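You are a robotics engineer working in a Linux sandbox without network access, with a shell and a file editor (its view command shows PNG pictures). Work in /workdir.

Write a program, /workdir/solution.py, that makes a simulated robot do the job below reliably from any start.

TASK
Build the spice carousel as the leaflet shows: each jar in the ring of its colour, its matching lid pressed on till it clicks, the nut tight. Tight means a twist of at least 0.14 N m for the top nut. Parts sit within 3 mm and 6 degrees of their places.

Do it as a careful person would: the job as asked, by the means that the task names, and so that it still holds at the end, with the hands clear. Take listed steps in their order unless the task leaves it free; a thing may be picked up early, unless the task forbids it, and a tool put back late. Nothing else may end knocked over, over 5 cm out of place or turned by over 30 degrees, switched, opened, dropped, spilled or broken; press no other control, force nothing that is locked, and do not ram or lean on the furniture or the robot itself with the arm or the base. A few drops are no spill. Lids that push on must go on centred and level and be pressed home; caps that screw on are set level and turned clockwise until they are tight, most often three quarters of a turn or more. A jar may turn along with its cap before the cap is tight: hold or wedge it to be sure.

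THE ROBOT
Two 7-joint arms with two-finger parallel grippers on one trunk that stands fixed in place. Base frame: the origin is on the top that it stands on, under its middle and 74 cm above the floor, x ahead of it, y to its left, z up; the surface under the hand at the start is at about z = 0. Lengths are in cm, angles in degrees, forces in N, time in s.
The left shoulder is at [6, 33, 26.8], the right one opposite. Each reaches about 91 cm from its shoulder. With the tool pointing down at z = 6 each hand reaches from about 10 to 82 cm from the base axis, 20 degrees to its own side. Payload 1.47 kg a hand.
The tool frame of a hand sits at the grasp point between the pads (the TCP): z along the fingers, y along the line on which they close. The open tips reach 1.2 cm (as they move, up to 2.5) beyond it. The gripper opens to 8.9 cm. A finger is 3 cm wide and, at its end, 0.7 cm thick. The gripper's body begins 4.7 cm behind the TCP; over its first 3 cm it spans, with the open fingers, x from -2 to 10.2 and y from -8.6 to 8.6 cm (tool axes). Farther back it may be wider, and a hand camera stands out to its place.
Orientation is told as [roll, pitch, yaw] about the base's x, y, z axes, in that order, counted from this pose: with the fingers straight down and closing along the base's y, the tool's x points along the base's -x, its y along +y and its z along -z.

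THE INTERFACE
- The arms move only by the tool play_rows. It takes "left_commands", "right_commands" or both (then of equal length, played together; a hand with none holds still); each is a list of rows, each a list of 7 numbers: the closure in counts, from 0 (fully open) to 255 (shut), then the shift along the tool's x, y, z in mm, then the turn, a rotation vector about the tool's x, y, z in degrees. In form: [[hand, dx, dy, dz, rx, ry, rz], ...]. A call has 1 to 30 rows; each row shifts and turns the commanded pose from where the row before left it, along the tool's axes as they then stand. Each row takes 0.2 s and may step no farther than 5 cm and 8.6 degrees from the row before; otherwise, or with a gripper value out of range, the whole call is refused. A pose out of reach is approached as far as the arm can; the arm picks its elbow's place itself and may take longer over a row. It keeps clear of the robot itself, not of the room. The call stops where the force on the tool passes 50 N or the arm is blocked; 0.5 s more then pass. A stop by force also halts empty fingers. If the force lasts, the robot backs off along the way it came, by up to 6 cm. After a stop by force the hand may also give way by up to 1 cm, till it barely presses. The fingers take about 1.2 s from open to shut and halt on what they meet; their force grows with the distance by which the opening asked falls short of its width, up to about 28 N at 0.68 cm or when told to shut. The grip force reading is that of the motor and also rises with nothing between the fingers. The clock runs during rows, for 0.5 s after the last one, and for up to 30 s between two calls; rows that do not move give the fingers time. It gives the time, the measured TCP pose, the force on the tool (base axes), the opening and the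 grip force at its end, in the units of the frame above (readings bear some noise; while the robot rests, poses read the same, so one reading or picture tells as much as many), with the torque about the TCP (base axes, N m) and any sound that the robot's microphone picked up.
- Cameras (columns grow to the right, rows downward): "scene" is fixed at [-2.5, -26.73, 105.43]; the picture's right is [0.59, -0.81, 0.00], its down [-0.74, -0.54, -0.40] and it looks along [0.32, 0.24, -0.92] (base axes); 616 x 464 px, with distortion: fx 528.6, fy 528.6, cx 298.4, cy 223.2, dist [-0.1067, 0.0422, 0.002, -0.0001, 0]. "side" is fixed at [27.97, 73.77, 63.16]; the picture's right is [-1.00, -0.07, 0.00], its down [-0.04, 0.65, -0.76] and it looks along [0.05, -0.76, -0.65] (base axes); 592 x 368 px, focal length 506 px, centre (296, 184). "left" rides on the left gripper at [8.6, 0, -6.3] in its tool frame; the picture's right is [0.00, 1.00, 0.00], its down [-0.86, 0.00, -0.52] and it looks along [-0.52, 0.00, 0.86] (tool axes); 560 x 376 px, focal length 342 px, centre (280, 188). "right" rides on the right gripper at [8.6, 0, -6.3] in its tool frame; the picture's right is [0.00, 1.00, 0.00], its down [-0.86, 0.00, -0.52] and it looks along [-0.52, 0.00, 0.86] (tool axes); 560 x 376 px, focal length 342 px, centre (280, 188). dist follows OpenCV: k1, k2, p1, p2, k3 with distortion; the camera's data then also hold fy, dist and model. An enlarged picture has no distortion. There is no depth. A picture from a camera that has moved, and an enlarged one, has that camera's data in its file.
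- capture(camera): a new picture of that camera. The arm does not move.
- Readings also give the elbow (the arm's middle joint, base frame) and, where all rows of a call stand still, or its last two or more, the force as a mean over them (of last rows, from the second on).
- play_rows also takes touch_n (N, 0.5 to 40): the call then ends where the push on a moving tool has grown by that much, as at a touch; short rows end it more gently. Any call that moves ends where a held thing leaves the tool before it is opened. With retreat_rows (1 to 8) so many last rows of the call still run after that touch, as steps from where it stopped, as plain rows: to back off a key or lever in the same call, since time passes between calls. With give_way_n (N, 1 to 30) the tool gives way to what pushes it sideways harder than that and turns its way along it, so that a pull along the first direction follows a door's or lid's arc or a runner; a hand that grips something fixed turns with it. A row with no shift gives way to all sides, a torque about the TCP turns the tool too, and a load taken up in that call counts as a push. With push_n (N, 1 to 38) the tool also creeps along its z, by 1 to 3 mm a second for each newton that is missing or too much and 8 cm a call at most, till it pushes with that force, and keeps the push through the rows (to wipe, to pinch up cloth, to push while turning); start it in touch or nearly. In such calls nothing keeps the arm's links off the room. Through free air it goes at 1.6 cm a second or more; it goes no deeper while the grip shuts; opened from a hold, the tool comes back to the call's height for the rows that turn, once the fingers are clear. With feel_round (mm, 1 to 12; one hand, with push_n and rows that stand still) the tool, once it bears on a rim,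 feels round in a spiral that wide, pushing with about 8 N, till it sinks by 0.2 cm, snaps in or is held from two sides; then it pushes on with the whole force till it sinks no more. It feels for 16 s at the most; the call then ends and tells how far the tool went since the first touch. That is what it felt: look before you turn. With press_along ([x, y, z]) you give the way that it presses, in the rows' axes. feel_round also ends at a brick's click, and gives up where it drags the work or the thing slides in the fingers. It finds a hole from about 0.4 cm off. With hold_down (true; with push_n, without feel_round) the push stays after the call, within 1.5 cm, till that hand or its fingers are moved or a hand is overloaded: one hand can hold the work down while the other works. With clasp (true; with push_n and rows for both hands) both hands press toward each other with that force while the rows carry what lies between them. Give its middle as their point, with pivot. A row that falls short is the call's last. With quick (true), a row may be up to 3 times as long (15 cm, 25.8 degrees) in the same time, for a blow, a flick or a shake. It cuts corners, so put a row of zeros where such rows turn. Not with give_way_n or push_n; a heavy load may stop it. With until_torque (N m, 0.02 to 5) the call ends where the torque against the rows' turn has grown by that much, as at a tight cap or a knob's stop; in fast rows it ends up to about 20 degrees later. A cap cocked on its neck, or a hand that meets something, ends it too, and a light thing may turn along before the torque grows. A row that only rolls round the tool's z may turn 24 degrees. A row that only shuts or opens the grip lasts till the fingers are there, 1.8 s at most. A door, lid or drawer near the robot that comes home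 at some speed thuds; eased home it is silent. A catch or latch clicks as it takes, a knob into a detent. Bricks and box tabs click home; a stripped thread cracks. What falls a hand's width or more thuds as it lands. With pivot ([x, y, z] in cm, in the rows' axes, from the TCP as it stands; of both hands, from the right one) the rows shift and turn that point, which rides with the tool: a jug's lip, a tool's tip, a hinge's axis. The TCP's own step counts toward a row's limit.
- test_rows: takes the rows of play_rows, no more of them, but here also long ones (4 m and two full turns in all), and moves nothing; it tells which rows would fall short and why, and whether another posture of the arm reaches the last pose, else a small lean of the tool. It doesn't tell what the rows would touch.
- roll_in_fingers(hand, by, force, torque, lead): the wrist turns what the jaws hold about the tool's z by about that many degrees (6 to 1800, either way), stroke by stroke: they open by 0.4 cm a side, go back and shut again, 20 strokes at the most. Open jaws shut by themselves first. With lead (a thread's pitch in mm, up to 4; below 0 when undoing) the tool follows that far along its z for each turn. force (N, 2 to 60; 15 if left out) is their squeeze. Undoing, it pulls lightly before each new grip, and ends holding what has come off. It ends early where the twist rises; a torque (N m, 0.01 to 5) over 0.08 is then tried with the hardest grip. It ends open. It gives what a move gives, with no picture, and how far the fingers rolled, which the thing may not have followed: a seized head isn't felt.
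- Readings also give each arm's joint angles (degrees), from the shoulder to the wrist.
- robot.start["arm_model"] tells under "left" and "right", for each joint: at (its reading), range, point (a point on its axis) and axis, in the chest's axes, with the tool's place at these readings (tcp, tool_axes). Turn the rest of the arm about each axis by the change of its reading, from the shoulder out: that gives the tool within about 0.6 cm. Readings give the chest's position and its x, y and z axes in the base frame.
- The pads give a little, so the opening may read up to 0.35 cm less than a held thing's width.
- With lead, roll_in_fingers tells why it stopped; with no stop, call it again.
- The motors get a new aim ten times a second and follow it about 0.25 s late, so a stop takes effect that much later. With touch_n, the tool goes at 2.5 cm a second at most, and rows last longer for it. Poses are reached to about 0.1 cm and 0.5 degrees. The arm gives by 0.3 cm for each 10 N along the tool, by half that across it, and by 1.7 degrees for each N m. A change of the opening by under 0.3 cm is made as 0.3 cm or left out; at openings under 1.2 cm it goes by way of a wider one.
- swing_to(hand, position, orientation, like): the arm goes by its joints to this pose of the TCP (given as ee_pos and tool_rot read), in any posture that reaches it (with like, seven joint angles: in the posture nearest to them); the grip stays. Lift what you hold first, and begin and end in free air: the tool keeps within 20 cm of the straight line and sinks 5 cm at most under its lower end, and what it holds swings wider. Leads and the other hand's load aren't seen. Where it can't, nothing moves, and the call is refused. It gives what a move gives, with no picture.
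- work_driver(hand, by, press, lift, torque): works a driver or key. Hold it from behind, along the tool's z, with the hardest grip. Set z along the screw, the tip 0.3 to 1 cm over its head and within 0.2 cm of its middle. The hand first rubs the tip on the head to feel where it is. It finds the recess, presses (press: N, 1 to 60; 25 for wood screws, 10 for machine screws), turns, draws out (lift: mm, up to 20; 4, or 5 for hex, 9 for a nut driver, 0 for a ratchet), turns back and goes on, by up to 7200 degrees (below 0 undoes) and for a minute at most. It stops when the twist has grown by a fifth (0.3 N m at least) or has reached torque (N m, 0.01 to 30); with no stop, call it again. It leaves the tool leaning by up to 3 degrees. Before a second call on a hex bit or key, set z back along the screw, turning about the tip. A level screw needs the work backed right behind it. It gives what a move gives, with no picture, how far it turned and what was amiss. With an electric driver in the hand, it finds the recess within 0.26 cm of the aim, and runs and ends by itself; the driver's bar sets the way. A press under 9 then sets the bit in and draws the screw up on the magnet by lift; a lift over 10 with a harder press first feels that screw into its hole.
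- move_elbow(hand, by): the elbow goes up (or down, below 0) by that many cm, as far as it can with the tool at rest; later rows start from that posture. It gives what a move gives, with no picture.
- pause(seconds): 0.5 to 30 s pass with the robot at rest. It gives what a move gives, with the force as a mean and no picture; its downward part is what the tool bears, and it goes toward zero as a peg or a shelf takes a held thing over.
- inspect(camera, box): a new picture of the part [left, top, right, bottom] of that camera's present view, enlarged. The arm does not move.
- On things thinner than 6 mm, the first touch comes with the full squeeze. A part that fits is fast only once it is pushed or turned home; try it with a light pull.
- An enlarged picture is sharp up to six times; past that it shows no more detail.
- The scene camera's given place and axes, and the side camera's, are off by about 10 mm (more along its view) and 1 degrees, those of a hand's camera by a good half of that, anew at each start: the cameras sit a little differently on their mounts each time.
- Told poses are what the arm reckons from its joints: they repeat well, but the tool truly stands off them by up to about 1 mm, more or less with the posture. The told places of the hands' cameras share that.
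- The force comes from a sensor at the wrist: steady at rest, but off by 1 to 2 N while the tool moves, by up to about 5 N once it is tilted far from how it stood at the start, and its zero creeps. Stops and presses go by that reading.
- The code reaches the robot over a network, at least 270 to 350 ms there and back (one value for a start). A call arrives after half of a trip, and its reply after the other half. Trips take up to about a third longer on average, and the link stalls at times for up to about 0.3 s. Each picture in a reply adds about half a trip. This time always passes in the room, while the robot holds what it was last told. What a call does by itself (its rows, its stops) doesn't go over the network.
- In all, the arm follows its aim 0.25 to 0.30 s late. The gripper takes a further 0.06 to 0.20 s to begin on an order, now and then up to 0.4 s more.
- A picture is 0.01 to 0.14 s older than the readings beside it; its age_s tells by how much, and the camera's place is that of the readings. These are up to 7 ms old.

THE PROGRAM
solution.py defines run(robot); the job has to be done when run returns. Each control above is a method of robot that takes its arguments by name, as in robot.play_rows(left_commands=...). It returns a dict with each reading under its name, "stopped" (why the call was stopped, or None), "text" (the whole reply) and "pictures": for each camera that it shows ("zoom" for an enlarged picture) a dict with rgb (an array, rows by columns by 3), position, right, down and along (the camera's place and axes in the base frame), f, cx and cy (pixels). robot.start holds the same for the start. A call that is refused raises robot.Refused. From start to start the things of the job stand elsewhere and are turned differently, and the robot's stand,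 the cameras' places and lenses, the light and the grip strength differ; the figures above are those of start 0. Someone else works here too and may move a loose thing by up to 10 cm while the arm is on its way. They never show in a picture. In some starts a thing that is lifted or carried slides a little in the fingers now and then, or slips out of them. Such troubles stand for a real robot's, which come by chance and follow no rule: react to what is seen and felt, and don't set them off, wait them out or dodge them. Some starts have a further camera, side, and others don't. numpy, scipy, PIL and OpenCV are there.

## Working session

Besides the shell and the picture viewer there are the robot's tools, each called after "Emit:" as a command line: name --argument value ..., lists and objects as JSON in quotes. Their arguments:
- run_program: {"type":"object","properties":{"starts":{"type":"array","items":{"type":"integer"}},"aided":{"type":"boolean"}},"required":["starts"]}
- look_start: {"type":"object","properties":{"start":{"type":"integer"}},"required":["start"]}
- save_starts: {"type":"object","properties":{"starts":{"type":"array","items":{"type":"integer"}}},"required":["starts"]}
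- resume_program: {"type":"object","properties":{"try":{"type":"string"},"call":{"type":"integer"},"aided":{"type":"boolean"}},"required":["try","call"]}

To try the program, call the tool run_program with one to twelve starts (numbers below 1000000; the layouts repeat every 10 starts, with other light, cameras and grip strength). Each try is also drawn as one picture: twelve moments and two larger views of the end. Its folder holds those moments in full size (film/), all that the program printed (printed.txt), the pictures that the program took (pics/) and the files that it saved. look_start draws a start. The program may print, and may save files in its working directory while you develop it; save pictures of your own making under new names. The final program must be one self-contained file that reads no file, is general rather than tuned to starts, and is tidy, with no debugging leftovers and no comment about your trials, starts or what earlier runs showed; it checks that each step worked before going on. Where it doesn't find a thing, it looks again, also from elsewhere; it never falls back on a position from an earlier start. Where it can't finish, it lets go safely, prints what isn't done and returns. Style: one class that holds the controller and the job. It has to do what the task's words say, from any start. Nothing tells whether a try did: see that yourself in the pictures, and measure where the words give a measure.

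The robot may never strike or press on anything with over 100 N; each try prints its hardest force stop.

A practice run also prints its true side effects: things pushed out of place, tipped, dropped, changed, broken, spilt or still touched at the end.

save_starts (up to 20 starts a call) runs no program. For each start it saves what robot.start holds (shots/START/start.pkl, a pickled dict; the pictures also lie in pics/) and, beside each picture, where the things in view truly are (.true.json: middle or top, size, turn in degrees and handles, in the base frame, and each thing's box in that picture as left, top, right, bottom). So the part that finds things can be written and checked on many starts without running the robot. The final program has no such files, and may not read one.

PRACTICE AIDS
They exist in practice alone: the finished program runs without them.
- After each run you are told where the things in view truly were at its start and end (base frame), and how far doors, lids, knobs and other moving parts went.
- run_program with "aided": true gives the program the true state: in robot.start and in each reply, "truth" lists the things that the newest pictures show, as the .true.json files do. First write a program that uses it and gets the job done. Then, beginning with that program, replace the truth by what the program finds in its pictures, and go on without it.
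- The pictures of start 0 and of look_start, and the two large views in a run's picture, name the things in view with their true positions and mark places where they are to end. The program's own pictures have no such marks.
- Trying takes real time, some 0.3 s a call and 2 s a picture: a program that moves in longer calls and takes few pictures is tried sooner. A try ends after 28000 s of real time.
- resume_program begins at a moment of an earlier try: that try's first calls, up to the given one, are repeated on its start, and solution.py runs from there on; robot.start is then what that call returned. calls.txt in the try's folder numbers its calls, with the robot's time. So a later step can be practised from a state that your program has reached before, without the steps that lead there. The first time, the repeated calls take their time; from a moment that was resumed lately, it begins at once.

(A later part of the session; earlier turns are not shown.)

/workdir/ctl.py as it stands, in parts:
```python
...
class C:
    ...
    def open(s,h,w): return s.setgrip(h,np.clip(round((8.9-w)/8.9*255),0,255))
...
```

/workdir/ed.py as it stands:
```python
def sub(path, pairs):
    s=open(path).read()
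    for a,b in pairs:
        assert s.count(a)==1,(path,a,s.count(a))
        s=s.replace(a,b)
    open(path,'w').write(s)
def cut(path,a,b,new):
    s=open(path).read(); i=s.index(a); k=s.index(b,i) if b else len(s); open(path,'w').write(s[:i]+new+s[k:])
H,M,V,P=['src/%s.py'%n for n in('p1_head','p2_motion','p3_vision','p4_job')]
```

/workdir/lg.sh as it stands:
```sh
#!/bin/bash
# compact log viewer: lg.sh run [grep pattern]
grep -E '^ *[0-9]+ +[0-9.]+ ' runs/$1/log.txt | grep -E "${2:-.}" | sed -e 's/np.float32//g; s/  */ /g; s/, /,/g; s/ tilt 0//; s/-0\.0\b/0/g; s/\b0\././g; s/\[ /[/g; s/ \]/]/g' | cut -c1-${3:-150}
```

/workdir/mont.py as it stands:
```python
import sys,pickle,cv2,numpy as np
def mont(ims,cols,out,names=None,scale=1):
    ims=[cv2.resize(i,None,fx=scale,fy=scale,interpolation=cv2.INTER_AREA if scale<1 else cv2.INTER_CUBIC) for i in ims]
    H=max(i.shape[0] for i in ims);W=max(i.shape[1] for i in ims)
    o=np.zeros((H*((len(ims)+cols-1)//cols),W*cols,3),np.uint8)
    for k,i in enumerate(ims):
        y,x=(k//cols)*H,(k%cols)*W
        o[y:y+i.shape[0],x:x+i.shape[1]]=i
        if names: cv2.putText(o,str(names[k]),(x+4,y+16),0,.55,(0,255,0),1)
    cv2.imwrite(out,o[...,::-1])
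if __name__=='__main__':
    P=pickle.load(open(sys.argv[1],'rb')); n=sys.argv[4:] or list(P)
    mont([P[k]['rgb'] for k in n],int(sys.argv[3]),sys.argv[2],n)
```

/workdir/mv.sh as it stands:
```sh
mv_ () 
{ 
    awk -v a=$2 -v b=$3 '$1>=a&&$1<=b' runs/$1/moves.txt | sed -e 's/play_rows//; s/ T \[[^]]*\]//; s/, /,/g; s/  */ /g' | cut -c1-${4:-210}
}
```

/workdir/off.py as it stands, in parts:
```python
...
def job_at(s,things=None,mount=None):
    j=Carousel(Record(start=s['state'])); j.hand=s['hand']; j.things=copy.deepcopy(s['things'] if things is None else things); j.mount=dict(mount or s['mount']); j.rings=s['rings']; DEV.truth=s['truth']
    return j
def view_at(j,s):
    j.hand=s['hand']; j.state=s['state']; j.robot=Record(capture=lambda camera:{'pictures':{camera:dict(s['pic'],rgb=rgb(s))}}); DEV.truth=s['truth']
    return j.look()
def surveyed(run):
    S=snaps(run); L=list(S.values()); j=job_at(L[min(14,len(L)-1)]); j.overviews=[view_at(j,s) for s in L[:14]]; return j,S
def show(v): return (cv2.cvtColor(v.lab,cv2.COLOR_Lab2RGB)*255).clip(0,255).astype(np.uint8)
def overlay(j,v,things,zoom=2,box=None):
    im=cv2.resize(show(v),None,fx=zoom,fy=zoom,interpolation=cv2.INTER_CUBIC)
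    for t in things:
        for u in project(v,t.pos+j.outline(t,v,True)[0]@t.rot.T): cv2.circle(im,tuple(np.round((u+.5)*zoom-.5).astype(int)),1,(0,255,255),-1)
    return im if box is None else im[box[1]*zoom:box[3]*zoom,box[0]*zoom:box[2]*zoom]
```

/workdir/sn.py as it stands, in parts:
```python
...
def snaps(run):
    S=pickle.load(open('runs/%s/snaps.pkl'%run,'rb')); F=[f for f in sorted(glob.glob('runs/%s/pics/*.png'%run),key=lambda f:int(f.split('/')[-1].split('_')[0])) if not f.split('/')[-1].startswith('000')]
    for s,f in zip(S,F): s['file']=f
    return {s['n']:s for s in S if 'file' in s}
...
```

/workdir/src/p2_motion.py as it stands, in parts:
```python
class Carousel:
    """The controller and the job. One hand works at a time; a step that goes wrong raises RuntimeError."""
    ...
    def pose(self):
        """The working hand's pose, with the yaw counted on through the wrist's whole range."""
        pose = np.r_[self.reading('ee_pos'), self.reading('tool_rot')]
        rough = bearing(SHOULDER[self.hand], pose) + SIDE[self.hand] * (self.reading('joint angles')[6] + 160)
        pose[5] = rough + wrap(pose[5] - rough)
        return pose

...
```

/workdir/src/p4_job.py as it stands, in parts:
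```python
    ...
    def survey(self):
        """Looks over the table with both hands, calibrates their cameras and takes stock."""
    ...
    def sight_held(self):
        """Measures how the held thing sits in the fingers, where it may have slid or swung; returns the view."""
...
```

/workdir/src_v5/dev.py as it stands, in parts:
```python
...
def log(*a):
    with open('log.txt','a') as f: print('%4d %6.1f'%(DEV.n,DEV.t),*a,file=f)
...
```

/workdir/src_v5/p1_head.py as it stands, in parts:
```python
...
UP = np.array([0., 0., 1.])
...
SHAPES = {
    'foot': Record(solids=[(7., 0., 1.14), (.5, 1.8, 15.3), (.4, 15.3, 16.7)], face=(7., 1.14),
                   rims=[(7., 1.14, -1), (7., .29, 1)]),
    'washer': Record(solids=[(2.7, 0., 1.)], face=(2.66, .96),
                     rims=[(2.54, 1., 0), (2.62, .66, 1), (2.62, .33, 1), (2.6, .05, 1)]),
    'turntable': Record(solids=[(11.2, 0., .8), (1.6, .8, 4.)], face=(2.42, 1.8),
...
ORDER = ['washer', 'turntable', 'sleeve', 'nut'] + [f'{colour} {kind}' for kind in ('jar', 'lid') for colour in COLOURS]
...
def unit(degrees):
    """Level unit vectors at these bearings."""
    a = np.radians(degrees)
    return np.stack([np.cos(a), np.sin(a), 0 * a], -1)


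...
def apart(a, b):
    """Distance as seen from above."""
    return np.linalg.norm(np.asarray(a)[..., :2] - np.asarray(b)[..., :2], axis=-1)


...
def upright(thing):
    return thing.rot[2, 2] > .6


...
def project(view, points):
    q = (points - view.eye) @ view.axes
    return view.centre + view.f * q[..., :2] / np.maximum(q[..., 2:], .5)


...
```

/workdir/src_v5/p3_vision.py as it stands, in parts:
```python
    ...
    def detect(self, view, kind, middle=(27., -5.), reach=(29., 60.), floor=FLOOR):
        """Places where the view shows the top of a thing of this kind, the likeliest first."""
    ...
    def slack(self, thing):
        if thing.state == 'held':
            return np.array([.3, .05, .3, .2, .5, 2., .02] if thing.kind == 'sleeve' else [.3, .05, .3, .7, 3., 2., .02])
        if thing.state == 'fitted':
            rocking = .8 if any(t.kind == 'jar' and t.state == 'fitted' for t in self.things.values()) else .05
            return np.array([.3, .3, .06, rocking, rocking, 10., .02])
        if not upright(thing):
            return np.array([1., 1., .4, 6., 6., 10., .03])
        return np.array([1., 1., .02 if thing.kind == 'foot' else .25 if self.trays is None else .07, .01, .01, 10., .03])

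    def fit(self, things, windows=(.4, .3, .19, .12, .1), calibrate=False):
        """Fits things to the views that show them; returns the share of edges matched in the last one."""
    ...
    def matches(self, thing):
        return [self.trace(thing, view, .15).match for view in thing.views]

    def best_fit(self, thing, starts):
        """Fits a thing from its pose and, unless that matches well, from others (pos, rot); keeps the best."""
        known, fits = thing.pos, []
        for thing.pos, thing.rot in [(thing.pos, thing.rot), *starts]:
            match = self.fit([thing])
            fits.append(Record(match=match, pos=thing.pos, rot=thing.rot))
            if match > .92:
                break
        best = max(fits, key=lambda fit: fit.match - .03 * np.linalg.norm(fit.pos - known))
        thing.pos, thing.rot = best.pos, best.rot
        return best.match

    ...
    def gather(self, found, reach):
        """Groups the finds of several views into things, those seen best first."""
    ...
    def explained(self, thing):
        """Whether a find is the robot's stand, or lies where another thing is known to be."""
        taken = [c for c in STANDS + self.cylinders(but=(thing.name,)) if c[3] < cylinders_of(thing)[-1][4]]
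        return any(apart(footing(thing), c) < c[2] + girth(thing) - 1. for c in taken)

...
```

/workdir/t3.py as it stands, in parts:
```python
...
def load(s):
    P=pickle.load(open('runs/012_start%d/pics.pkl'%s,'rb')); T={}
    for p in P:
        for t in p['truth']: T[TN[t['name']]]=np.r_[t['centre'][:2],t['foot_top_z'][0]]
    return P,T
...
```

```bash
cd /workdir; for r in 57 61; do n=$(./lg.sh 024_start$r 'PICK nut' | head -1 | awk '{print $1}'); m=$(./lg.sh 024_start$r ' nut [0-9]+\.' | tail -1 | awk '{print $1}'); ./lg.sh 024_start$r . 150 | awk -v a=$n -v b=$m '$1>=a && $1<=b' | grep -v 'test:' | head -48; echo; done
```

```text
 118 242.1 PICK nut right nut None 0 -178 rise .0 cost .2 [25.17 -45.61 .51]
 121 247.2 sight nut m .73 [25.24 -45.68 .52] d [.06 -.07 .01] lean [.0,.0] yaw -26.9 err [-.16,-.18,.07] [.63]
 124 253.6 sight nut m .74 [25.21 -45.68 .56] d [-.03 -.01 .04] lean [.0,.0] yaw -27.0 err [-.19,-.18,.11] [.48]
 128 261.2 BRING nut 0 -179 [32.19 -10.52 16.15]
 130 266.2 held nut m .91 off [.06 .22 3.08] d [.02 .21 -.18] lean [.5,-.3] op 3.55 err [-.15,-.29,.35]
 130 266.2 carousel turntable m .79 [32. -10.62 2.95] d [-.19 -.09 -.03] lean [0,.0] yaw -1.2 err [-.1,-.32,.15] 
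 132 268.5 held nut m .92 off [.14 .24 2.97] d [.07 .02 -.11] lean [.3,.3] op 3.55 err [0,-.28,.42]
 132 268.5 carousel turntable m .81 [32. -10.61 2.99] d [-. .01 .03] lean [0,.1] yaw -1.2 err [-.1,-.31,.19] 
 135 273.7 lower True [32.1 -10.62 16.53] [1.7 -.4 .3]
 136 291.1 >> ['the right tool went since the first touch: [-.21,.56,.0]']
 136 291.1 feel [31.9 -9.97 16.53]
 136 291.1 TROUBLE the nut would not go into its place
 144 301.4 carousel turntable m .84 [31.83 -10.14 2.94] d [-.17 .48 -.05] lean [.0,.0] yaw 3.1 err [-.07,-.24,.14] 
 147 305.1 carousel turntable m .80 [31.81 -10.12 3.01] d [-.03 .01 .07] lean [0,.0] yaw 3.1 err [-.09,-.22,.21] 
 155 313.8 PICK nut right nut None 0 -178 rise .0 cost .0 [31.67 -10.15 16.58]
 158 317.7 sight nut m .77 [31.93 -10.16 16.58] d [.26 -.01 .] lean [.2,-.1] yaw -24.2 err [-.07,-.26,.43] [.71]
 161 321.7 sight nut m .84 [31.93 -10.17 16.57] d [-. -.01 -.01] lean [.2,-.1] yaw -24.2 err [-.07,-.28,.42] [.73]
 165 329.8 BRING nut 0 -178 [31.81 -10.12 16.15]
 167 331.4 held nut m .89 off [-.28 .16 3.68] d [-.25 .15 .21] lean [-.1,-.5] op 3.51 err [-.22,-.26,.25] tilt 1
 167 331.4 carousel turntable m .79 [31.76 -10.23 2.97] d [-.04 -.11 -.04] lean [0,.0] yaw 3.1 err [-.14,-.33,.17] 
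 169 333.5 held nut m .90 off [-.38 .19 3.86] d [-.1 .03 .18] lean [-1.0,.0] op 3.51 err [-.36,-.31,-.02]
 169 333.5 carousel turntable m .81 [31.77 -10.22 3.] d [.01 .01 .03] lean [0,.1] yaw 3.1 err [-.13,-.32,.2] 
 172 338.8 lower True [31.7 -10.24 16.63] [-.6 .1 .7]
 173 341.7 >> ['the right tool went since the first touch: [-.2,.07,-.5]','stopped in row 3 (right hand): it sank and bears again,or is held from two 
 173 341.7 feel [31.52 -10.19 16.13]
 174 343.0 lower True [31.52 -10.19 16.13] [-.6 -.3 1.]
 175 395.4 >> ['fingers rolled: 720.0','strokes: 6']
 176 450.9 >> ['fingers rolled: 720.0','strokes: 6']
 177 514.1 >> ['fingers rolled: 700.0','strokes: 7','stopped: the twist at the wrist rose to the torque asked for']
 177 514.1 nut 2140.0 [31.89 -9.92 19.41 .7 -1.5 -170.7]

 140 290.2 PICK nut right nut None 0 -181 rise .0 cost .3 [20.27 -50.51 .45]
 143 295.5 sight nut m .71 [20.42 -50.69 .46] d [.16 -.18 .01] lean [.0,.0] yaw -4.5 err [.02,-.19,.01] [.53]
 146 301.9 sight nut m .74 [20.42 -50.69 .49] d [-. . .03] lean [.0,.0] yaw -4.9 err [.02,-.19,.04] [.44]
 150 310.0 BRING nut 0 -181 [28.86 -14.8 16.15]
 152 315.8 held nut m .85 off [-.1 .18 3.22] d [-.02 .18 -.01] lean [-.2,-.4] op 3.56 err [-.07,-.22,.13]
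 152 315.8 carousel turntable m .81 [28.93 -14.74 2.88] d [.07 .05 .03] lean [.0,0] yaw .5 err [.03,-.24,.08] 
 154 318.2 held nut m .95 off [.07 .21 3.03] d [.16 .03 -.19] lean [1.0,-.1] op 3.56 err [.16,-.19,.38]
 154 318.2 carousel turntable m .83 [28.96 -14.73 2.9] d [.02 .01 .02] lean [.0,-.1] yaw .5 err [.06,-.23,.1] 
 157 323.5 lower True [29.07 -14.78 16.54] [1.3 .5 -.6]
 158 328.9 >> ['the right tool went since the first touch: [.01,.0,.0]','stopped in row 3 (right hand): it sank and bears again,or is held from two si
 158 328.9 feel [29.18 -14.78 16.39]
 158 328.9 TROUBLE the nut would not go into its place
 161 332.1 spot [31. -37. .4] 1 -179 cost 11.5
 164 339.8 held nut m .95 off [.05 .2 2.9] d [-.01 -.01 -.13] lean [1.6,-.2] op 3.56 err [.19,-.18,.41]
 172 356.1 carousel turntable m .82 [28.96 -14.57 2.91] d [.01 .16 .01] lean [.0,.0] yaw .4 err [.07,-.07,.11] 
 175 360.6 carousel turntable m .77 [28.94 -14.63 2.87] d [-.02 -.06 -.04] lean [.0,0] yaw .4 err [.05,-.13,.07] 
 183 369.2 PICK nut right nut None 0 -184 rise .0 cost .0 [31.06 -37.02 .4]
 186 374.0 sight nut m .73 [30.87 -37. .41] d [-.19 .02 .01] lean [0,.0] yaw -3.0 err [-.03,-.2,-.04] [.63]
 189 380.4 sight nut m .74 [30.86 -37.01 .43] d [-.01 -.01 .03] lean [.0,.0] yaw -3.1 err [-.04,-.21,-.02] [.49]
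 193 388.5 BRING nut 0 -186 [28.95 -14.63 16.15]
 195 392.6 held nut m .93 off [. .21 3.1] d [.03 .21 -.19] lean [.6,-.6] op 3.56 err [-.01,-.22,.16]
 195 392.6 carousel turntable m .82 [28.95 -14.75 2.88] d [. -.12 .01] lean [.0,0] yaw .4 err [.05,-.25,.08] 
 197 395.0 held nut m .96 off [.2 .22 2.82] d [.2 .01 -.27] lean [1.0,-.2] op 3.56 err [.22,-.29,.48] tilt 1
 197 395.0 carousel turntable m .84 [28.95 -14.74 2.9] d [. .01 .02] lean [.0,-.1] yaw .4 err [.05,-.24,.1] 
 200 399.6 lower True [28.92 -14.69 17.17] [-.5 . .2]
 201 403.2 >> ['the right tool went since the first touch: [.26,-.17,-.58]','stopped in row 3 (right hand): it sank and bears again,or is held from tw
 201 403.2 feel [29.26 -14.82 16.59]
 202 404.6 lower True [29.26 -14.82 16.59] [-.2 . .2]
 203 410.6 >> ['the right tool went since the first touch: [-.03,-.13,.04]','stopped in row 3 (right hand): it sank and bears again,or is held from tw
 203 410.6 feel [29.23 -14.89 16.64]
 203 410.6 TROUBLE the nut would not go into its place
 206 412.9 spot [31. -37. .4] 2 -184 cost 11.5
 209 421.0 held nut m .95 off [.1 .19 2.82] d [-.1 -.03 -.01] lean [2.1,.1] op 3.52 err [.26,-.25,.46] tilt 1
 217 436.5 carousel turntable m .85 [28.99 -14.58 2.92] d [.05 .16 .02] lean [.0,.0] yaw .4 err [.09,.02,.12] 
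 220 440.3 carousel turntable m .79 [28.96 -14.63 2.89] d [-.03 -.05 -.03] lean [.0,0] yaw .4 err [.07,-.03,.09] 
 228 448.8 PICK nut right nut None 0 -179 rise .0 cost .0 [31. -36.99 .4]
 231 454.3 sight nut m .79 [30.84 -36.93 .41] d [-.16 .06 .01] lean [0,.0] yaw -3.1 err [.04,-.13,-.04] [.64]
 234 460.8 sight nut m .72 [30.83 -36.94 .44] d [-.01 -.01 .04] lean [.0,.0] yaw -3.3 err [.03,-.14,-.01] [.51]
 238 468.6 BRING nut 0 -181 [28.97 -14.63 16.15]
 240 473.4 held nut m .93 off [. .2 3.05] d [.05 .19 -.26] lean [.6,-.2] op 3.56 err [.11,-.25,.3]
 240 473.4 carousel turntable m .82 [28.96 -14.77 2.87] d [-.01 -.14 -.02] lean [.0,0] yaw .4 err [.06,-.17,.07] 
 242 476.4 held nut m .92 off [-.02 .21 3.08] d [-.03 .01 .03] lean [-.4,-.4] op 3.56 err [.06,-.21,.23] tilt 1
 242 476.4 carousel turntable m .82 [28.96 -14.76 2.89] d [. .01 .03] lean [.0,0] yaw .4 err [.06,-.16,.09] 
 245 481.6 lower True [29.02 -14.77 16.35] [-.2 -.1 .5]
 246 535.4 >> ['fingers rolled: 720.0','strokes: 6']
 247 589.9 >> ['fingers rolled: 720.0','strokes: 6']
 248 651.7 >> ['fingers rolled: 700.0','strokes: 7','stopped: the twist at the wrist rose to the torque asked for']
 248 651.7 nut 2140.0 [28.95 -14.55 18.66 .7 . -176.8]
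```

```bash
cd /workdir; . ./mv.sh; mv_ 024_start55 57 62 420; grep -h 'left the tool' runs/02[124]_*/moves.txt | sed -e 's/ T \[[^]]*\]//; s/J \[[^]]*\]//; s/, /,/g; s/  */ /g' | cut -c1-170; python3 - <<'EOF'
import re,glob,numpy as np,collections
D=collections.defaultdict(list)
for f in glob.glob('runs/02[124]_*/log.txt'):
    for l in open(f):
        m=re.search(r' held (?:\w+ )?(\w+) m ([\d.]+) .* err \[(.*?)\]',l)
        if m: D[m[1]].append([float(m[2])]+[float(x) for x in m[3].split(',')])
for k,v in D.items():
    v=np.array(v); print(k,len(v),'m %.2f'%v[:,0].mean(),'zerr pct',np.percentile(v[:,3],[1,10,50,90,99]).round(2),'xy',np.percentile(np.hypot(v[:,1],v[:,2]),[50,90,99]).round(2))
EOF
```

```text
 57 105.0 right 2 {'touch_n': 5} [38.38,-8.25,20.19] [-0.3,-33.5,-152.4] F [-0.1,-0.2,-0.6] op 5.4 26.6 J [2,21,39,99,-5,97,16] []
 58 106.1 right 1 {} [38.36,-8.27,20.24] [-0.3,-33.5,-151.8] F [0.0,-0.3,-0.5] op 5.4 27.3 J [2,21,39,99,-5,97,15] []
 59 111.5 right 23 {'touch_n': 4} [38.43,-8.25,16.9] [-0.3,-33.5,-151.9] F [0.0,-0.5,-0.5] op 5.4 27.0 J [1,24,40,102,-7,92,16] []
 60 113.2 right 27 {'touch_n': 4} [38.77,-8.62,15.52] [0.0,-33.3,-152.4] F [4.7,-7.0,1.0] op 3.29 5.4 J [1,25,39,103,-8,90,16] ["stopped in row 5 (right hand): the force on the tool changed by as much as was asked; the commanded pose now lies on the row's line,as far along as the tool got"]
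 61 115.2 right 2 {} [42.55,-6.14,22.62] [-0.4,-33.0,-151.9] F [0.2,-0.3,-14.6] op 0.96 28.1 J [6,30,38,83,-9,105,17] ['heard: thud']
 62 118.3 right 1 {} [42.47,-6.21,22.45] [-0.4,-33.2,-151.8] F [0.0,-0.6,0.2] op 8.88 0.0 J [6,30,38,83,-9,105,17] []
 186 510.5 play_rows left 16 {} [33.67,14.12,22.39] [-0.3,0.1,51.8] F [0.1,-0.1,-0.3] op 0.0 7.6 ['stopped in row 6 (left hand): the held thing left the tool; the command
 305 720.8 play_rows left 19 {} [36.18,9.58,19.12] [0.0,0.0,127.5] F [-0.2,0.2,0.4] op 1.44 1.4 ['stopped in row 4 (left hand): the held thing left the tool; the commande
 227 579.2 play_rows left 30 {} [29.15,6.45,22.58] [0.0,0.3,152.4] F [-0.5,-0.6,0.0] op 1.8 1.9 ['heard: thud','stopped in row 6 (left hand): the held thing left the tool
 247 607.8 play_rows left 30 {} [48.39,10.8,22.44] [0.0,0.1,-142.9] F [0.7,0.1,-0.3] op 0.0 8.6 ['heard: thud','stopped in row 8 (left hand): the held thing left the tool
 44 92.1 play_rows right 15 {} [25.67,-33.03,18.74] [0.1,-33.9,-141.3] F [-0.5,-0.1,0.2] op 1.92 1.1 ['stopped in row 5 (right hand): the held thing left the tool; the co
 253 620.0 play_rows left 16 {} [48.92,7.02,19.72] [-0.3,-0.1,83.9] F [-0.1,-0.1,-0.3] op 1.67 1.0 ['stopped in row 5 (left hand): the held thing left the tool; the comma
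 292 680.7 play_rows left 20 {} [25.87,22.28,21.7] [0.0,0.2,131.5] F [-0.3,0.0,-0.2] op 1.16 1.0 ['stopped in row 5 (left hand): the held thing left the tool; the command
 355 860.7 play_rows right 23 {} [34.48,-37.88,18.83] [-0.3,56.9,112.9] F [-0.3,-0.7,0.3] op 0.0 6.4 ['stopped in row 5 (right hand): the held thing left the tool; the co
 142 273.6 play_rows right 21 {} [28.91,-38.4,10.32] [0.2,0.3,-123.7] F [0.0,-0.1,0.0] op 0.0 21.1 ['stopped in row 3 (right hand): the held thing left the tool; the comm
 463 1037.4 play_rows right 14 {} [26.61,-11.61,22.59] [-0.3,0.4,-11.5] F [-0.2,-0.2,0.0] op 1.33 1.4 ['heard: thud','stopped in row 9 (right hand): the held thing left t
 995 1909.7 play_rows left 22 {} [35.15,-0.9,23.12] [0.1,-0.2,69.7] F [0.4,1.0,-0.2] op 2.23 1.8 ['heard: thud','stopped in row 18 (left hand): the held thing left the to
1383 2716.5 play_rows right 20 {'touch_n': 5} [15.79,-8.66,19.63] [0.1,-0.5,-137.0] F [-0.5,0.4,-0.7] op 3.07 0.5 ['heard: thud','stopped in row 6 (right hand): the held 
 257 657.9 play_rows left 19 {} [25.97,22.31,19.66] [0.0,0.1,132.0] F [-0.6,0.5,-0.1] op 0.0 13.9 ['stopped in row 5 (left hand): the held thing left the tool; the comman
washer 74 m 0.98 zerr pct [-0.16 -0.13 -0.01  0.13  0.23] xy [0.15 0.32 0.46]
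turntable 62 m 0.75 zerr pct [-0.16 -0.11  0.04  0.14  0.32] xy [0.16 0.29 0.49]
sleeve 76 m 0.96 zerr pct [-0.44 -0.25  0.03  0.28  0.4 ] xy [0.17 0.28 0.4 ]
nut 67 m 0.91 zerr pct [-0.27 -0.09  0.09  0.34  0.47] xy [0.21 0.33 0.46]
jar 472 m 0.95 zerr pct [-0.27 -0.11  0.    0.12  0.33] xy [0.11 0.22 0.38]
lid 204 m 0.99 zerr pct [-0.11 -0.05  0.03  0.14  0.27] xy [0.12 0.19 0.33]
```

```bash
cd /workdir; cat sn.py; python3 - <<'EOF'
import off; from off import *
S=snaps('024_start52'); print([(n,s['hand'][0]) for n,s in S.items()][:16])
j=job_at(S[sorted(S)[15]])
ims=[]
for n,s in S.items():
    if 'nut' in s['truth']:
        v=view_at(j,s); c=np.array(s['truth']['nut']['centre']); u=project(v,c)
        if 25<u[0]<535 and 25<u[1]<350:
            f=j.detect(v,'nut',c,(2,2)); 
            print(n,u.round(0),[(round(float(x.score),2)) for x in f],end='; ')
            x,y=u.astype(int); ims.append(cv2.resize(show(v)[y-25:y+25,x-25:x+25],None,fx=4,fy=4,interpolation=cv2.INTER_CUBIC))
ims=ims[:18]; ims+= [0*ims[0]]*(-len(ims)%6)
cv2.imwrite('view/a.png',np.vstack([np.hstack(ims[i:i+6]) for i in range(0,len(ims),6)])[...,::-1])
EOF
```

```text
import pickle,glob,sys,cv2,numpy as np
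from mont import mont
def snaps(run):
    S=pickle.load(open('runs/%s/snaps.pkl'%run,'rb')); F=[f for f in sorted(glob.glob('runs/%s/pics/*.png'%run),key=lambda f:int(f.split('/')[-1].split('_')[0])) if not f.split('/')[-1].startswith('000')]
    for s,f in zip(S,F): s['file']=f
    return {s['n']:s for s in S if 'file' in s}
def rgb(s): return cv2.imread(s['file'])[...,::-1]
if __name__=='__main__':
    S=snaps(sys.argv[1]); n=[int(a) for a in sys.argv[3:]]
    if not n: print(list(S))
    else: mont([rgb(S[k]) for k in n],int(sys.argv[2]),'view/a.png',n,.75 if int(sys.argv[2])>2 else 1)
[(4, 'l'), (6, 'l'), (8, 'l'), (10, 'l'), (12, 'l'), (14, 'l'), (16, 'l'), (20, 'r'), (22, 'r'), (24, 'r'), (26, 'r'), (28, 'r'), (30, 'r'), (32, 'r'), (36, 'r'), (39, 'r')]
22 [194. 313.] [0.52]; 26 [382. 237.] [0.42]; 28 [450.  64.] [0.41]; 44 [420. 259.] [0.36]; 47 [467. 196.] [0.39]; 54 [402. 201.] [0.51]; 56 [403. 214.] [0.5]; 64 [382. 228.] [0.44]; 75 [333. 181.] [0.6]; 78 [348. 240.] []; 100 [376.  39.] [0.42]; 103 [428.  72.] [0.42, 0.4]; 217 [520. 227.] [0.41, 0.35]; 229 [278. 312.] [0.39, 0.37]; 232 [414. 226.] [0.42]; 239 [504. 303.] [0.43]; 243 [287. 172.] [0.44]; 
```

View /workdir/view/a.png

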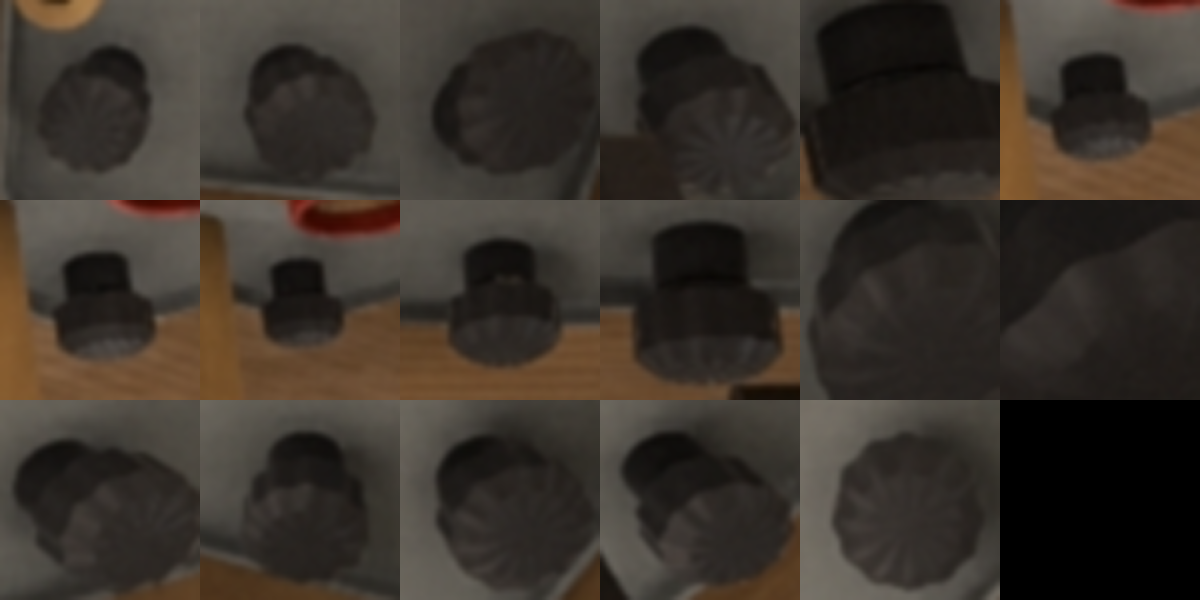

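```bash
cd /workdir; cat > t39.py <<'EOF'
import off; from off import *
off.note=lambda *a:None
ims=[]
for run,ns in (('024_start57',(124,130,132)),('024_start61',(146,152,197))):
    S=snaps(run)
    for n in ns:
        s=S[n]; j=job_at(s); v=view_at(j,s); t=j.things['nut']; nx=S[min(k for k in S if k>n)]['things']['nut']
        t.views=[v]; 
        if t.state=='held': j.held=t
        j.fit([t]); u=project(v,t.pos+1.7*UP).astype(int); r=int(2.6*v.f/np.linalg.norm(v.eye-t.pos-1.7*UP))
        v.lab[...,0]=(v.lab[...,0]*2).clip(0,100)
        im=overlay(j,v,[t],4); im=cv2.copyMakeBorder(im,400,400,400,400,0)[400+(u[1]-r)*4:400+(u[1]+r)*4,400+(u[0]-r)*4:400+(u[0]+r)*4]; ims.append(cv2.resize(im,(450,450),interpolation=cv2.INTER_AREA))
cv2.imwrite('view/a.png',np.vstack([np.hstack(ims[i:i+3]) for i in (0,3)])[...,::-1])
EOF
python3 t39.py; grep -o '"name": "top nut"[^}]*' shots/0/pics/*right.true.json | head -2; python3 -c "
import json,glob
for f in glob.glob('shots/0/pics/*scene*.true.json'):
    d=json.load(open(f)); d=d['things'] if isinstance(d,dict) else d
    print([t for t in d if 'nut' in t['name']])"
```

```text
"name": "top nut", "centre": [25.4, -45.5, 2.2], "size": [3.6, 3.6, 3.5], "yaw": -90.0, "tilt": 0, "foot_top_z": [0.4, 3.9]
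[{'name': 'top nut', 'centre': [25.4, -45.5, 2.2], 'size': [3.6, 3.6, 3.5], 'yaw': -90.0, 'tilt': 0, 'foot_top_z': [0.4, 3.9], 'box': [455, 366, 476, 386]}]
```

View /workdir/view/a.png

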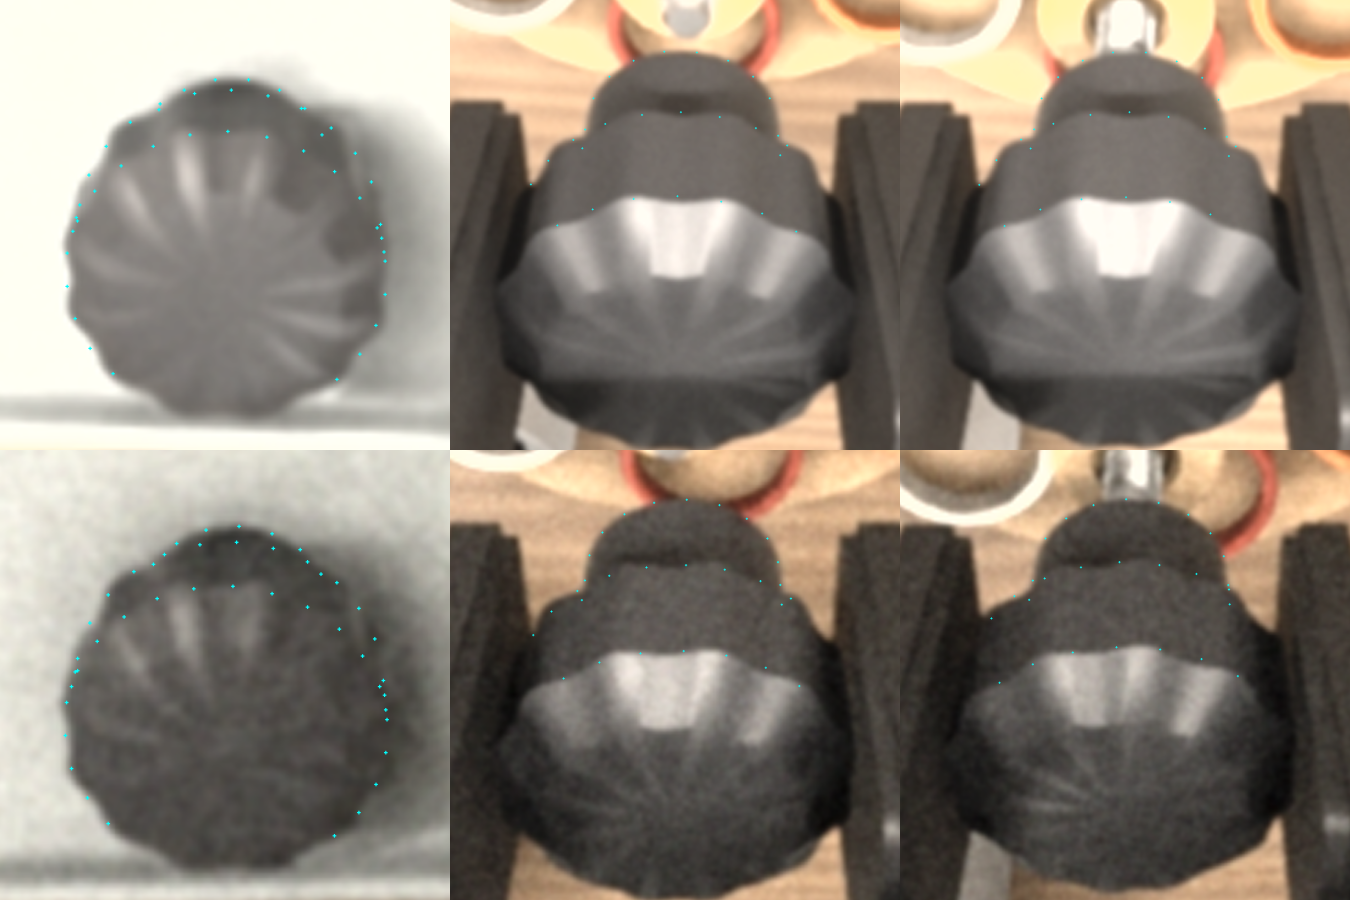

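```bash
cd /workdir; python3 - <<'EOF'
import re,glob,numpy as np,collections
D=collections.defaultdict(list)
for f in sorted(glob.glob('runs/02[14]_*/log.txt')+glob.glob('runs/01[78]_*/log.txt')):
    first=True
    for l in open(f):
        if ' PICK ' in l: first=True; tilt=l
        m=re.search(r' held (?:\w+ )?(\w+) m ([\d.]+) off \[(.*?)\] d \[(.*?)\] lean (\[.*?\])(?:.* err \[(.*?)\])?',l)
        if m:
            d=np.array(m[4].split(),float)
            if first and m[6]: D[m[1]].append(np.r_[d,[float(x) for x in m[6].split(',')]])
            if np.hypot(d[0],d[2])>.42: print(f[5:16],l.split()[0],m[1],m[2],d,m[5],m[6])
            first=False
for k,v in D.items():
    v=np.array(v); print(k,len(v),'d median',np.median(v[:,:3],0).round(2),'mad',(1.48*np.median(abs(v[:,:3]-np.median(v[:,:3],0)),0)).round(2),'zerr',np.median(v[:,5]).round(2),(1.48*np.median(abs(v[:,5]-np.median(v[:,5])))).round(2))
EOF
```

```text
017_start22 249 jar 0.95 [-0.33 -0.01  0.38] [-0.3, 0.2] -0.1, -0.15, 0.31
017_start22 795 lid 0.89 [ 0.4  -0.01 -0.16] [-1.4, -5.6] None
017_start26 250 jar 0.99 [-0.44 -0.07  1.86] [-1.4, 0.1] -0.02, -0.01, -0.02
017_start26 266 jar 0.83 [ 0.14  0.01 -0.48] [2.1, 0.9] 0.29, 0.01, 0.48
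017_start26 277 jar 0.99 [-0.7  -0.12  0.5 ] [2.7, 0.0] -0.01, -0.08, -0.02
017_start26 298 jar 0.93 [-0.27  0.01  0.46] [-1.7, -1.2] -0.03, -0.1, -0.08
018_start30 349 jar 0.95 [-0.1  -0.04 -0.47] [3.9, -2.4] 0.36, -0.23, 0.38
018_start31 265 jar 0.91 [-0.28  0.01 -0.37] [2.3, -3.4] 0.03, -0.19, 0.31
018_start32 528 lid 0.77 [ 0.6  -0.04 -1.15] [19.7, -0.6] None
018_start33 205 jar 0.95 [ 0.02 -0.06  0.46] [0.5, 0.6] -0.03, -0.1, 0.02
018_start33 245 jar 0.90 [0.09 0.04 0.61] [3.0, -0.5] 0.33, -0.1, 0.85
018_start33 251 jar 0.98 [-0.07  0.05  0.44] [-2.5, -0.4] -0.05, -0.12, 0.07
021_start40 246 jar 0.87 [ 0.93 -0.06  1.36] [-2.0, 0.6] -0.31, 0.17, 0.01
021_start40 262 jar 0.96 [-0.07 -0.06  0.53] [0.5, -0.6] -0.18, 0.02, -0.04
021_start41 117 sleeve 0.95 [ 0.17 -0.12 -0.5 ] [-2.7, 2.1] -0.17, 0.26, 0.3
021_start41 266 jar 0.96 [0.13 0.07 0.43] [-0.2, 0.1] -0.01, 0.05, 0.09
021_start42 208 jar 0.94 [-0.1  -0.01  1.55] [0.1, -0.3] -0.01, 0.05, -0.02
021_start43 148 nut 0.80 [ 0.24  0.14 -0.35] [3.1, 1.0] 0.37, 0.07, 0.35
021_start48 113 sleeve 0.99 [-0.03 -0.01 -0.8 ] [3.1, -0.3] 0.1, 0.14, -0.07
024_start59 179 jar 0.99 [-0.02  0.03  0.62] [-0.1, 0.0] 0.01, -0.06, -0.12
washer 57 d median [ 0.02 -0.02  0.04] mad [0.1  0.07 0.15] zerr 0.0 0.09
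turntable 44 d median [-0.05 -0.    0.  ] mad [0.06 0.13 0.07] zerr 0.04 0.08
sleeve 43 d median [ 0.   -0.01 -0.14] mad [0.07 0.07 0.13] zerr 0.08 0.16
nut 45 d median [0.01 0.01 0.  ] mad [0.09 0.15 0.12] zerr 0.07 0.15
jar 345 d median [ 0.    0.   -0.01] mad [0.09 0.09 0.09] zerr 0.02 0.1
lid 123 d median [ 0.02  0.   -0.03] mad [0.07 0.09 0.06] zerr 0.02 0.06
```

```bash
cd /workdir; nproc; cat > t40.py <<'EOF'
import off,sys,glob,collections; from off import *
from multiprocessing import Pool
off.note=lambda *a:None
def variant(j,xs,pen,ps=3.):
    base=Carousel.slack
    j.slack=lambda t:(np.array([xs,.05,.3,.7,ps,2.,.02]) if t.state=='held' and t.kind!='sleeve' else base(j,t))
    def best_fit(thing,starts):
        known,fits=thing.pos,[]
        for thing.pos,thing.rot in [(thing.pos,thing.rot),*starts]:
            match=j.fit([thing]); fits.append(Record(match=match,pos=thing.pos,rot=thing.rot))
            if match>.92: break
        best=max(fits,key=lambda f:f.match-.03*np.linalg.norm(f.pos-known)+pen*(f is fits[0]))
        thing.pos,thing.rot=best.pos,best.rot; return best.match
    j.best_fit=best_fit
VARS=[(.3,0,3.),(.3,.1,3.),(.1,.1,3.),(.05,.1,3.),(.05,.1,1.5)]
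def one(run):
    S=snaps(run); out=[]; kinds=sys.argv[1].split(',')
    for vi,var in enumerate(VARS):
        carry={}; cnt=collections.Counter()
        for n,s in S.items():
            h=[t for t in s['things'].values() if t.state=='held']
            if not h: carry={}; continue
            if h[0].kind not in kinds or h[0].name not in s['truth'] or not upright(h[0]) or cnt[h[0].name]>=2 or (h[0].kind!='nut' and len(cnt)>=3 and h[0].name not in cnt): continue
            cnt[h[0].name]+=1
            j=job_at(s); variant(j,*var); t=j.held=j.things[h[0].name]; v=view_at(j,s)
            if t.name in carry: t.offset,t.attitude=carry[t.name]; t.pos,t.rot=v.pose[:3]+t.frame@t.offset,t.frame@t.attitude
            j.sight_held(); carry[t.name]=t.offset,t.attitude
            H=SHAPES[t.kind].solids[-1][2] if t.kind!='nut' else 3.5
            e=t.pos+t.rot[:,2]*H/2-s['truth'][t.name]['centre']
            out.append((vi,t.kind,e[2],e@unit(v.pose[5]),t.match,np.degrees(np.arccos(t.rot[2,2]))-s['truth'][t.name]['tilt']))
    return out
if __name__=='__main__':
    runs=[r[5:] for r in sorted(glob.glob('runs/02[14]_*')+glob.glob('runs/018_*'))]
    R=[x for o in Pool(6).map(one,runs) for x in o]
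    for k in sys.argv[1].split(','):
        for vi,var in enumerate(VARS):
            a=np.array([x[2:] for x in R if x[0]==vi and x[1]==k]); print(k,var,len(a),'z',np.percentile(a[:,0],[0,5,50,95,100]).round(2),'x',np.percentile(a[:,1],[0,5,50,95,100]).round(2),'m',np.percentile(a[:,2],[0,50]).round(2),'lean',np.percentile(a[:,3],[50,100]).round(1))
EOF
export OMP_NUM_THREADS=1; time python3 t40.py nut,jar
```

```text
2
nut (0.3, 0, 3.0) 66 z [-0.28 -0.17  0.07  0.35  0.44] x [-0.43 -0.29 -0.06  0.26  0.33] m [0.8  0.92] lean [0.4 3.3]
nut (0.3, 0.1, 3.0) 66 z [-0.19 -0.14  0.06  0.21  0.28] x [-0.3  -0.21 -0.01  0.26  0.33] m [0.72 0.89] lean [0.4 2.3]
nut (0.1, 0.1, 3.0) 66 z [-0.18 -0.11  0.06  0.16  0.23] x [-0.23 -0.17 -0.01  0.22  0.27] m [0.75 0.89] lean [0.4 2.2]
nut (0.05, 0.1, 3.0) 66 z [-0.17 -0.11  0.07  0.21  0.79] x [-0.65 -0.18 -0.02  0.2   0.25] m [0.77 0.89] lean [0.4 4.9]
nut (0.05, 0.1, 1.5) 66 z [-0.17 -0.11  0.06  0.21  0.76] x [-0.58 -0.18 -0.02  0.2   0.25] m [0.75 0.89] lean [0.4 4. ]
jar (0.3, 0, 3.0) 132 z [-0.26 -0.15 -0.01  0.11  0.29] x [-0.18 -0.13  0.01  0.16  0.23] m [0.93 0.97] lean [0.3 3. ]
jar (0.3, 0.1, 3.0) 132 z [-0.26 -0.15 -0.01  0.11  0.29] x [-0.18 -0.13  0.01  0.16  0.23] m [0.93 0.97] lean [0.3 3. ]
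jar (0.1, 0.1, 3.0) 132 z [-0.26 -0.15 -0.01  0.11  0.28] x [-0.17 -0.13  0.01  0.17  0.23] m [0.92 0.97] lean [0.2 2.8]
jar (0.05, 0.1, 3.0) 132 z [-0.26 -0.14 -0.    0.11  0.29] x [-0.17 -0.12  0.01  0.15  0.23] m [0.91 0.97] lean [0.3 2.9]
jar (0.05, 0.1, 1.5) 132 z [-0.26 -0.14 -0.    0.11  0.24] x [-0.17 -0.12  0.01  0.15  0.23] m [0.92 0.97] lean [0.3 2.5]
real	0m30.434s
user	0m58.905s
sys	0m0.821s
```

```bash
cd /workdir; cat > e14.py <<'EOF'
from ed import *
sub(V,[("""if thing.kind == 'sleeve' else [.3, .05, .3, .7, 3., 2., .02])""","""if thing.kind == 'sleeve' else [.1, .05, .3, .7, 3., 2., .02])"""),
("""key=lambda fit: fit.match - .03 * np.linalg.norm(fit.pos - known))""","""key=lambda fit: fit.match - .03 * np.linalg.norm(fit.pos - known) + .1 * (fit is fits[0]))""")])
EOF
python3 e14.py; export OMP_NUM_THREADS=1; sed -i 's/^VARS=.*/VARS=[(.3,0,3.),(.1,.1,3.)]/' t40.py; python3 t40.py washer,turntable,lid
cat > t41.py <<'EOF'
import off,sys,glob,collections; from off import *
from multiprocessing import Pool
off.note=lambda *a:None
def one(run):
    j,S=surveyed(run); L=list(S.values())[:14]; T={}
    for s in L: T.update(s['truth'])
    for t in j.things.values(): t.views=[]
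    keep={k:t for k,t in j.things.items() if t.kind in('turntable','foot','jar')}; j.things=keep
    found=[f for v in j.overviews for f in j.detect(v,'nut')]; out=[]
    for g in j.gather(found,.9):
        if len(g.views)<2 or j.explained(g): continue
        j.fit([g]); good='nut' in T and apart(g.pos,T['nut']['centre'])<1
        out.append((bool(good),round(float(g.score),2),len(g.views),round(float(np.mean(j.matches(g))),2)))
    return run,out
if __name__=='__main__':
    runs=[r[5:] for r in sorted(glob.glob('runs/02[1234]_*')+glob.glob('runs/01[78]_*'))]
    R=Pool(2).map(one,runs)
    good=np.array([o[1:] for r,out in R for o in out if o[0]]); bad=np.array([o[1:] for r,out in R for o in out if not o[0]])
    print(len(R),len(good),'good score/views/match pct',np.percentile(good,[0,5,25,50],axis=0).T.round(2).tolist()); print(len(bad),'bad',np.percentile(bad,[50,75,95,100],axis=0).T.round(2).tolist())
    for r,out in R:
        g=[o[1:] for o in out if o[0]]; b=[o[1:] for o in out if not o[0]]
        if not g or b and (max(x[0] for x in b)>.6*g[0][0] or g[0][2]<.55): print(r,g,b[:3])
EOF
time python3 t41.py
```

```text
washer (0.3, 0, 3.0) 72 z [-0.16 -0.14  0.03  0.18  0.24] x [-0.41 -0.33 -0.1   0.13  0.29] m [0.87 1.  ] lean [0.2 2.1]
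washer (0.1, 0.1, 3.0) 72 z [-0.16 -0.13  0.03  0.18  0.22] x [-0.37 -0.26 -0.08  0.15  0.27] m [0.86 1.  ] lean [0.2 2.1]
turntable (0.3, 0, 3.0) 70 z [-0.16 -0.1   0.05  0.17  0.37] x [-0.36 -0.24 -0.    0.35  0.46] m [0.63 0.77] lean [0.2 0.8]
turntable (0.1, 0.1, 3.0) 70 z [-0.16 -0.1   0.05  0.17  0.37] x [-0.3  -0.22 -0.    0.36  0.46] m [0.66 0.77] lean [0.2 0.8]
lid (0.3, 0, 3.0) 66 z [-0.11 -0.07  0.02  0.14  0.26] x [-0.19 -0.15 -0.06  0.07  0.33] m [0.92 1.  ] lean [0.3 1. ]
lid (0.1, 0.1, 3.0) 66 z [-0.12 -0.09  0.02  0.12  0.26] x [-0.18 -0.14 -0.06  0.06  0.34] m [0.92 1.  ] lean [0.3 1.2]
62 62 good score/views/match pct [[0.52, 0.72, 1.06, 1.21], [2.0, 3.0, 4.0, 4.0], [0.55, 0.77, 0.82, 0.85]]
142 bad [[0.36, 0.42, 0.58, 0.75], [2.0, 2.0, 4.0, 5.0], [0.32, 0.36, 0.44, 0.54]]
021_start41 [(0.84, 4, 0.85)] [(0.56, 4, 0.29), (0.32, 2, 0.33)]
021_start48 [(0.72, 3, 0.89)] [(0.46, 2, 0.27), (0.41, 3, 0.25), (0.28, 2, 0.3)]
022_start48 [(0.66, 3, 0.86)] [(0.47, 2, 0.3), (0.42, 3, 0.31), (0.27, 2, 0.33)]
024_start52 [(0.62, 3, 0.86)] [(0.42, 3, 0.37), (0.37, 2, 0.28), (0.3, 2, 0.34)]
024_start58 [(0.83, 3, 0.84)] [(0.53, 4, 0.28), (0.46, 2, 0.4), (0.32, 2, 0.32)]
real	0m40.092s
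user	1m9.526s
sys	0m6.719s
```

```bash
cd /workdir; ./lg.sh 024_start52 'survey|black lid|found' 150 | head; cat > t42.py <<'EOF'
# replay of the whole survey, offline
import off,sys,glob,collections; from off import *
from multiprocessing import Pool
off.note=lambda *a:None; off.log=lambda *a:None
def one(run):
    S=snaps(run); L=list(S.values())[:14]; T={}
    for s in L: T.update(s['truth'])
    j=job_at(L[0]); views=[view_at(j,s) for s in L]; it=iter(views); j.look=lambda:next(it); j.travel=lambda p:None; j.use=lambda h:None
    t0=time.process_time(); j.survey(); t0=time.process_time()-t0
    bad=[(n,t.pos.round(1).tolist()) for n,t in j.things.items() if n in T and apart(t.pos,T[n]['centre'])>.7]
    m={n:np.mean(j.matches(t)) for n,t in j.things.items()}; w=min(m,key=m.get)
    return run,[n for n in ORDER+['foot'] if n not in j.things],bad,w,round(float(m[w]),2),round(t0)
if __name__=='__main__':
    runs=[r[5:] for a in sys.argv[1:] for r in sorted(glob.glob('runs/'+a+'*'))]
    R=Pool(2).map(one,runs); print(len(R),'runs; cpu',max(r[5] for r in R),'worst matches',sorted((r[4],r[3]) for r in R)[:8])
    for r in R:
        if r[1] or r[2]: print(r)
EOF
export OMP_NUM_THREADS=1; time python3 t42.py 024
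```

```text
 32 54.1 survey 21 [-.08 -.01 -.17 .01 .04 -.08 .] [.47 -.42 .66 .37 -.75 .19 .] leaflet 46.9
 32 54.1 black lid [15.24 -48.63 .42] 3 
12 runs; cpu 17 worst matches [(0.29, 'nut'), (0.59, 'washer'), (0.59, 'washer'), (0.68, 'foot'), (0.68, 'washer'), (0.68, 'washer'), (0.69, 'washer'), (0.7, 'washer')]
('024_start52', [], [('nut', [36.6, 28.9, 0.3])], 'nut', 0.29, 17)
('024_start61', [], [('foot', [35.0, -15.1, 0.0])], 'washer', 0.68, 13)
real	1m35.915s
user	2m59.286s
sys	0m6.131s
```

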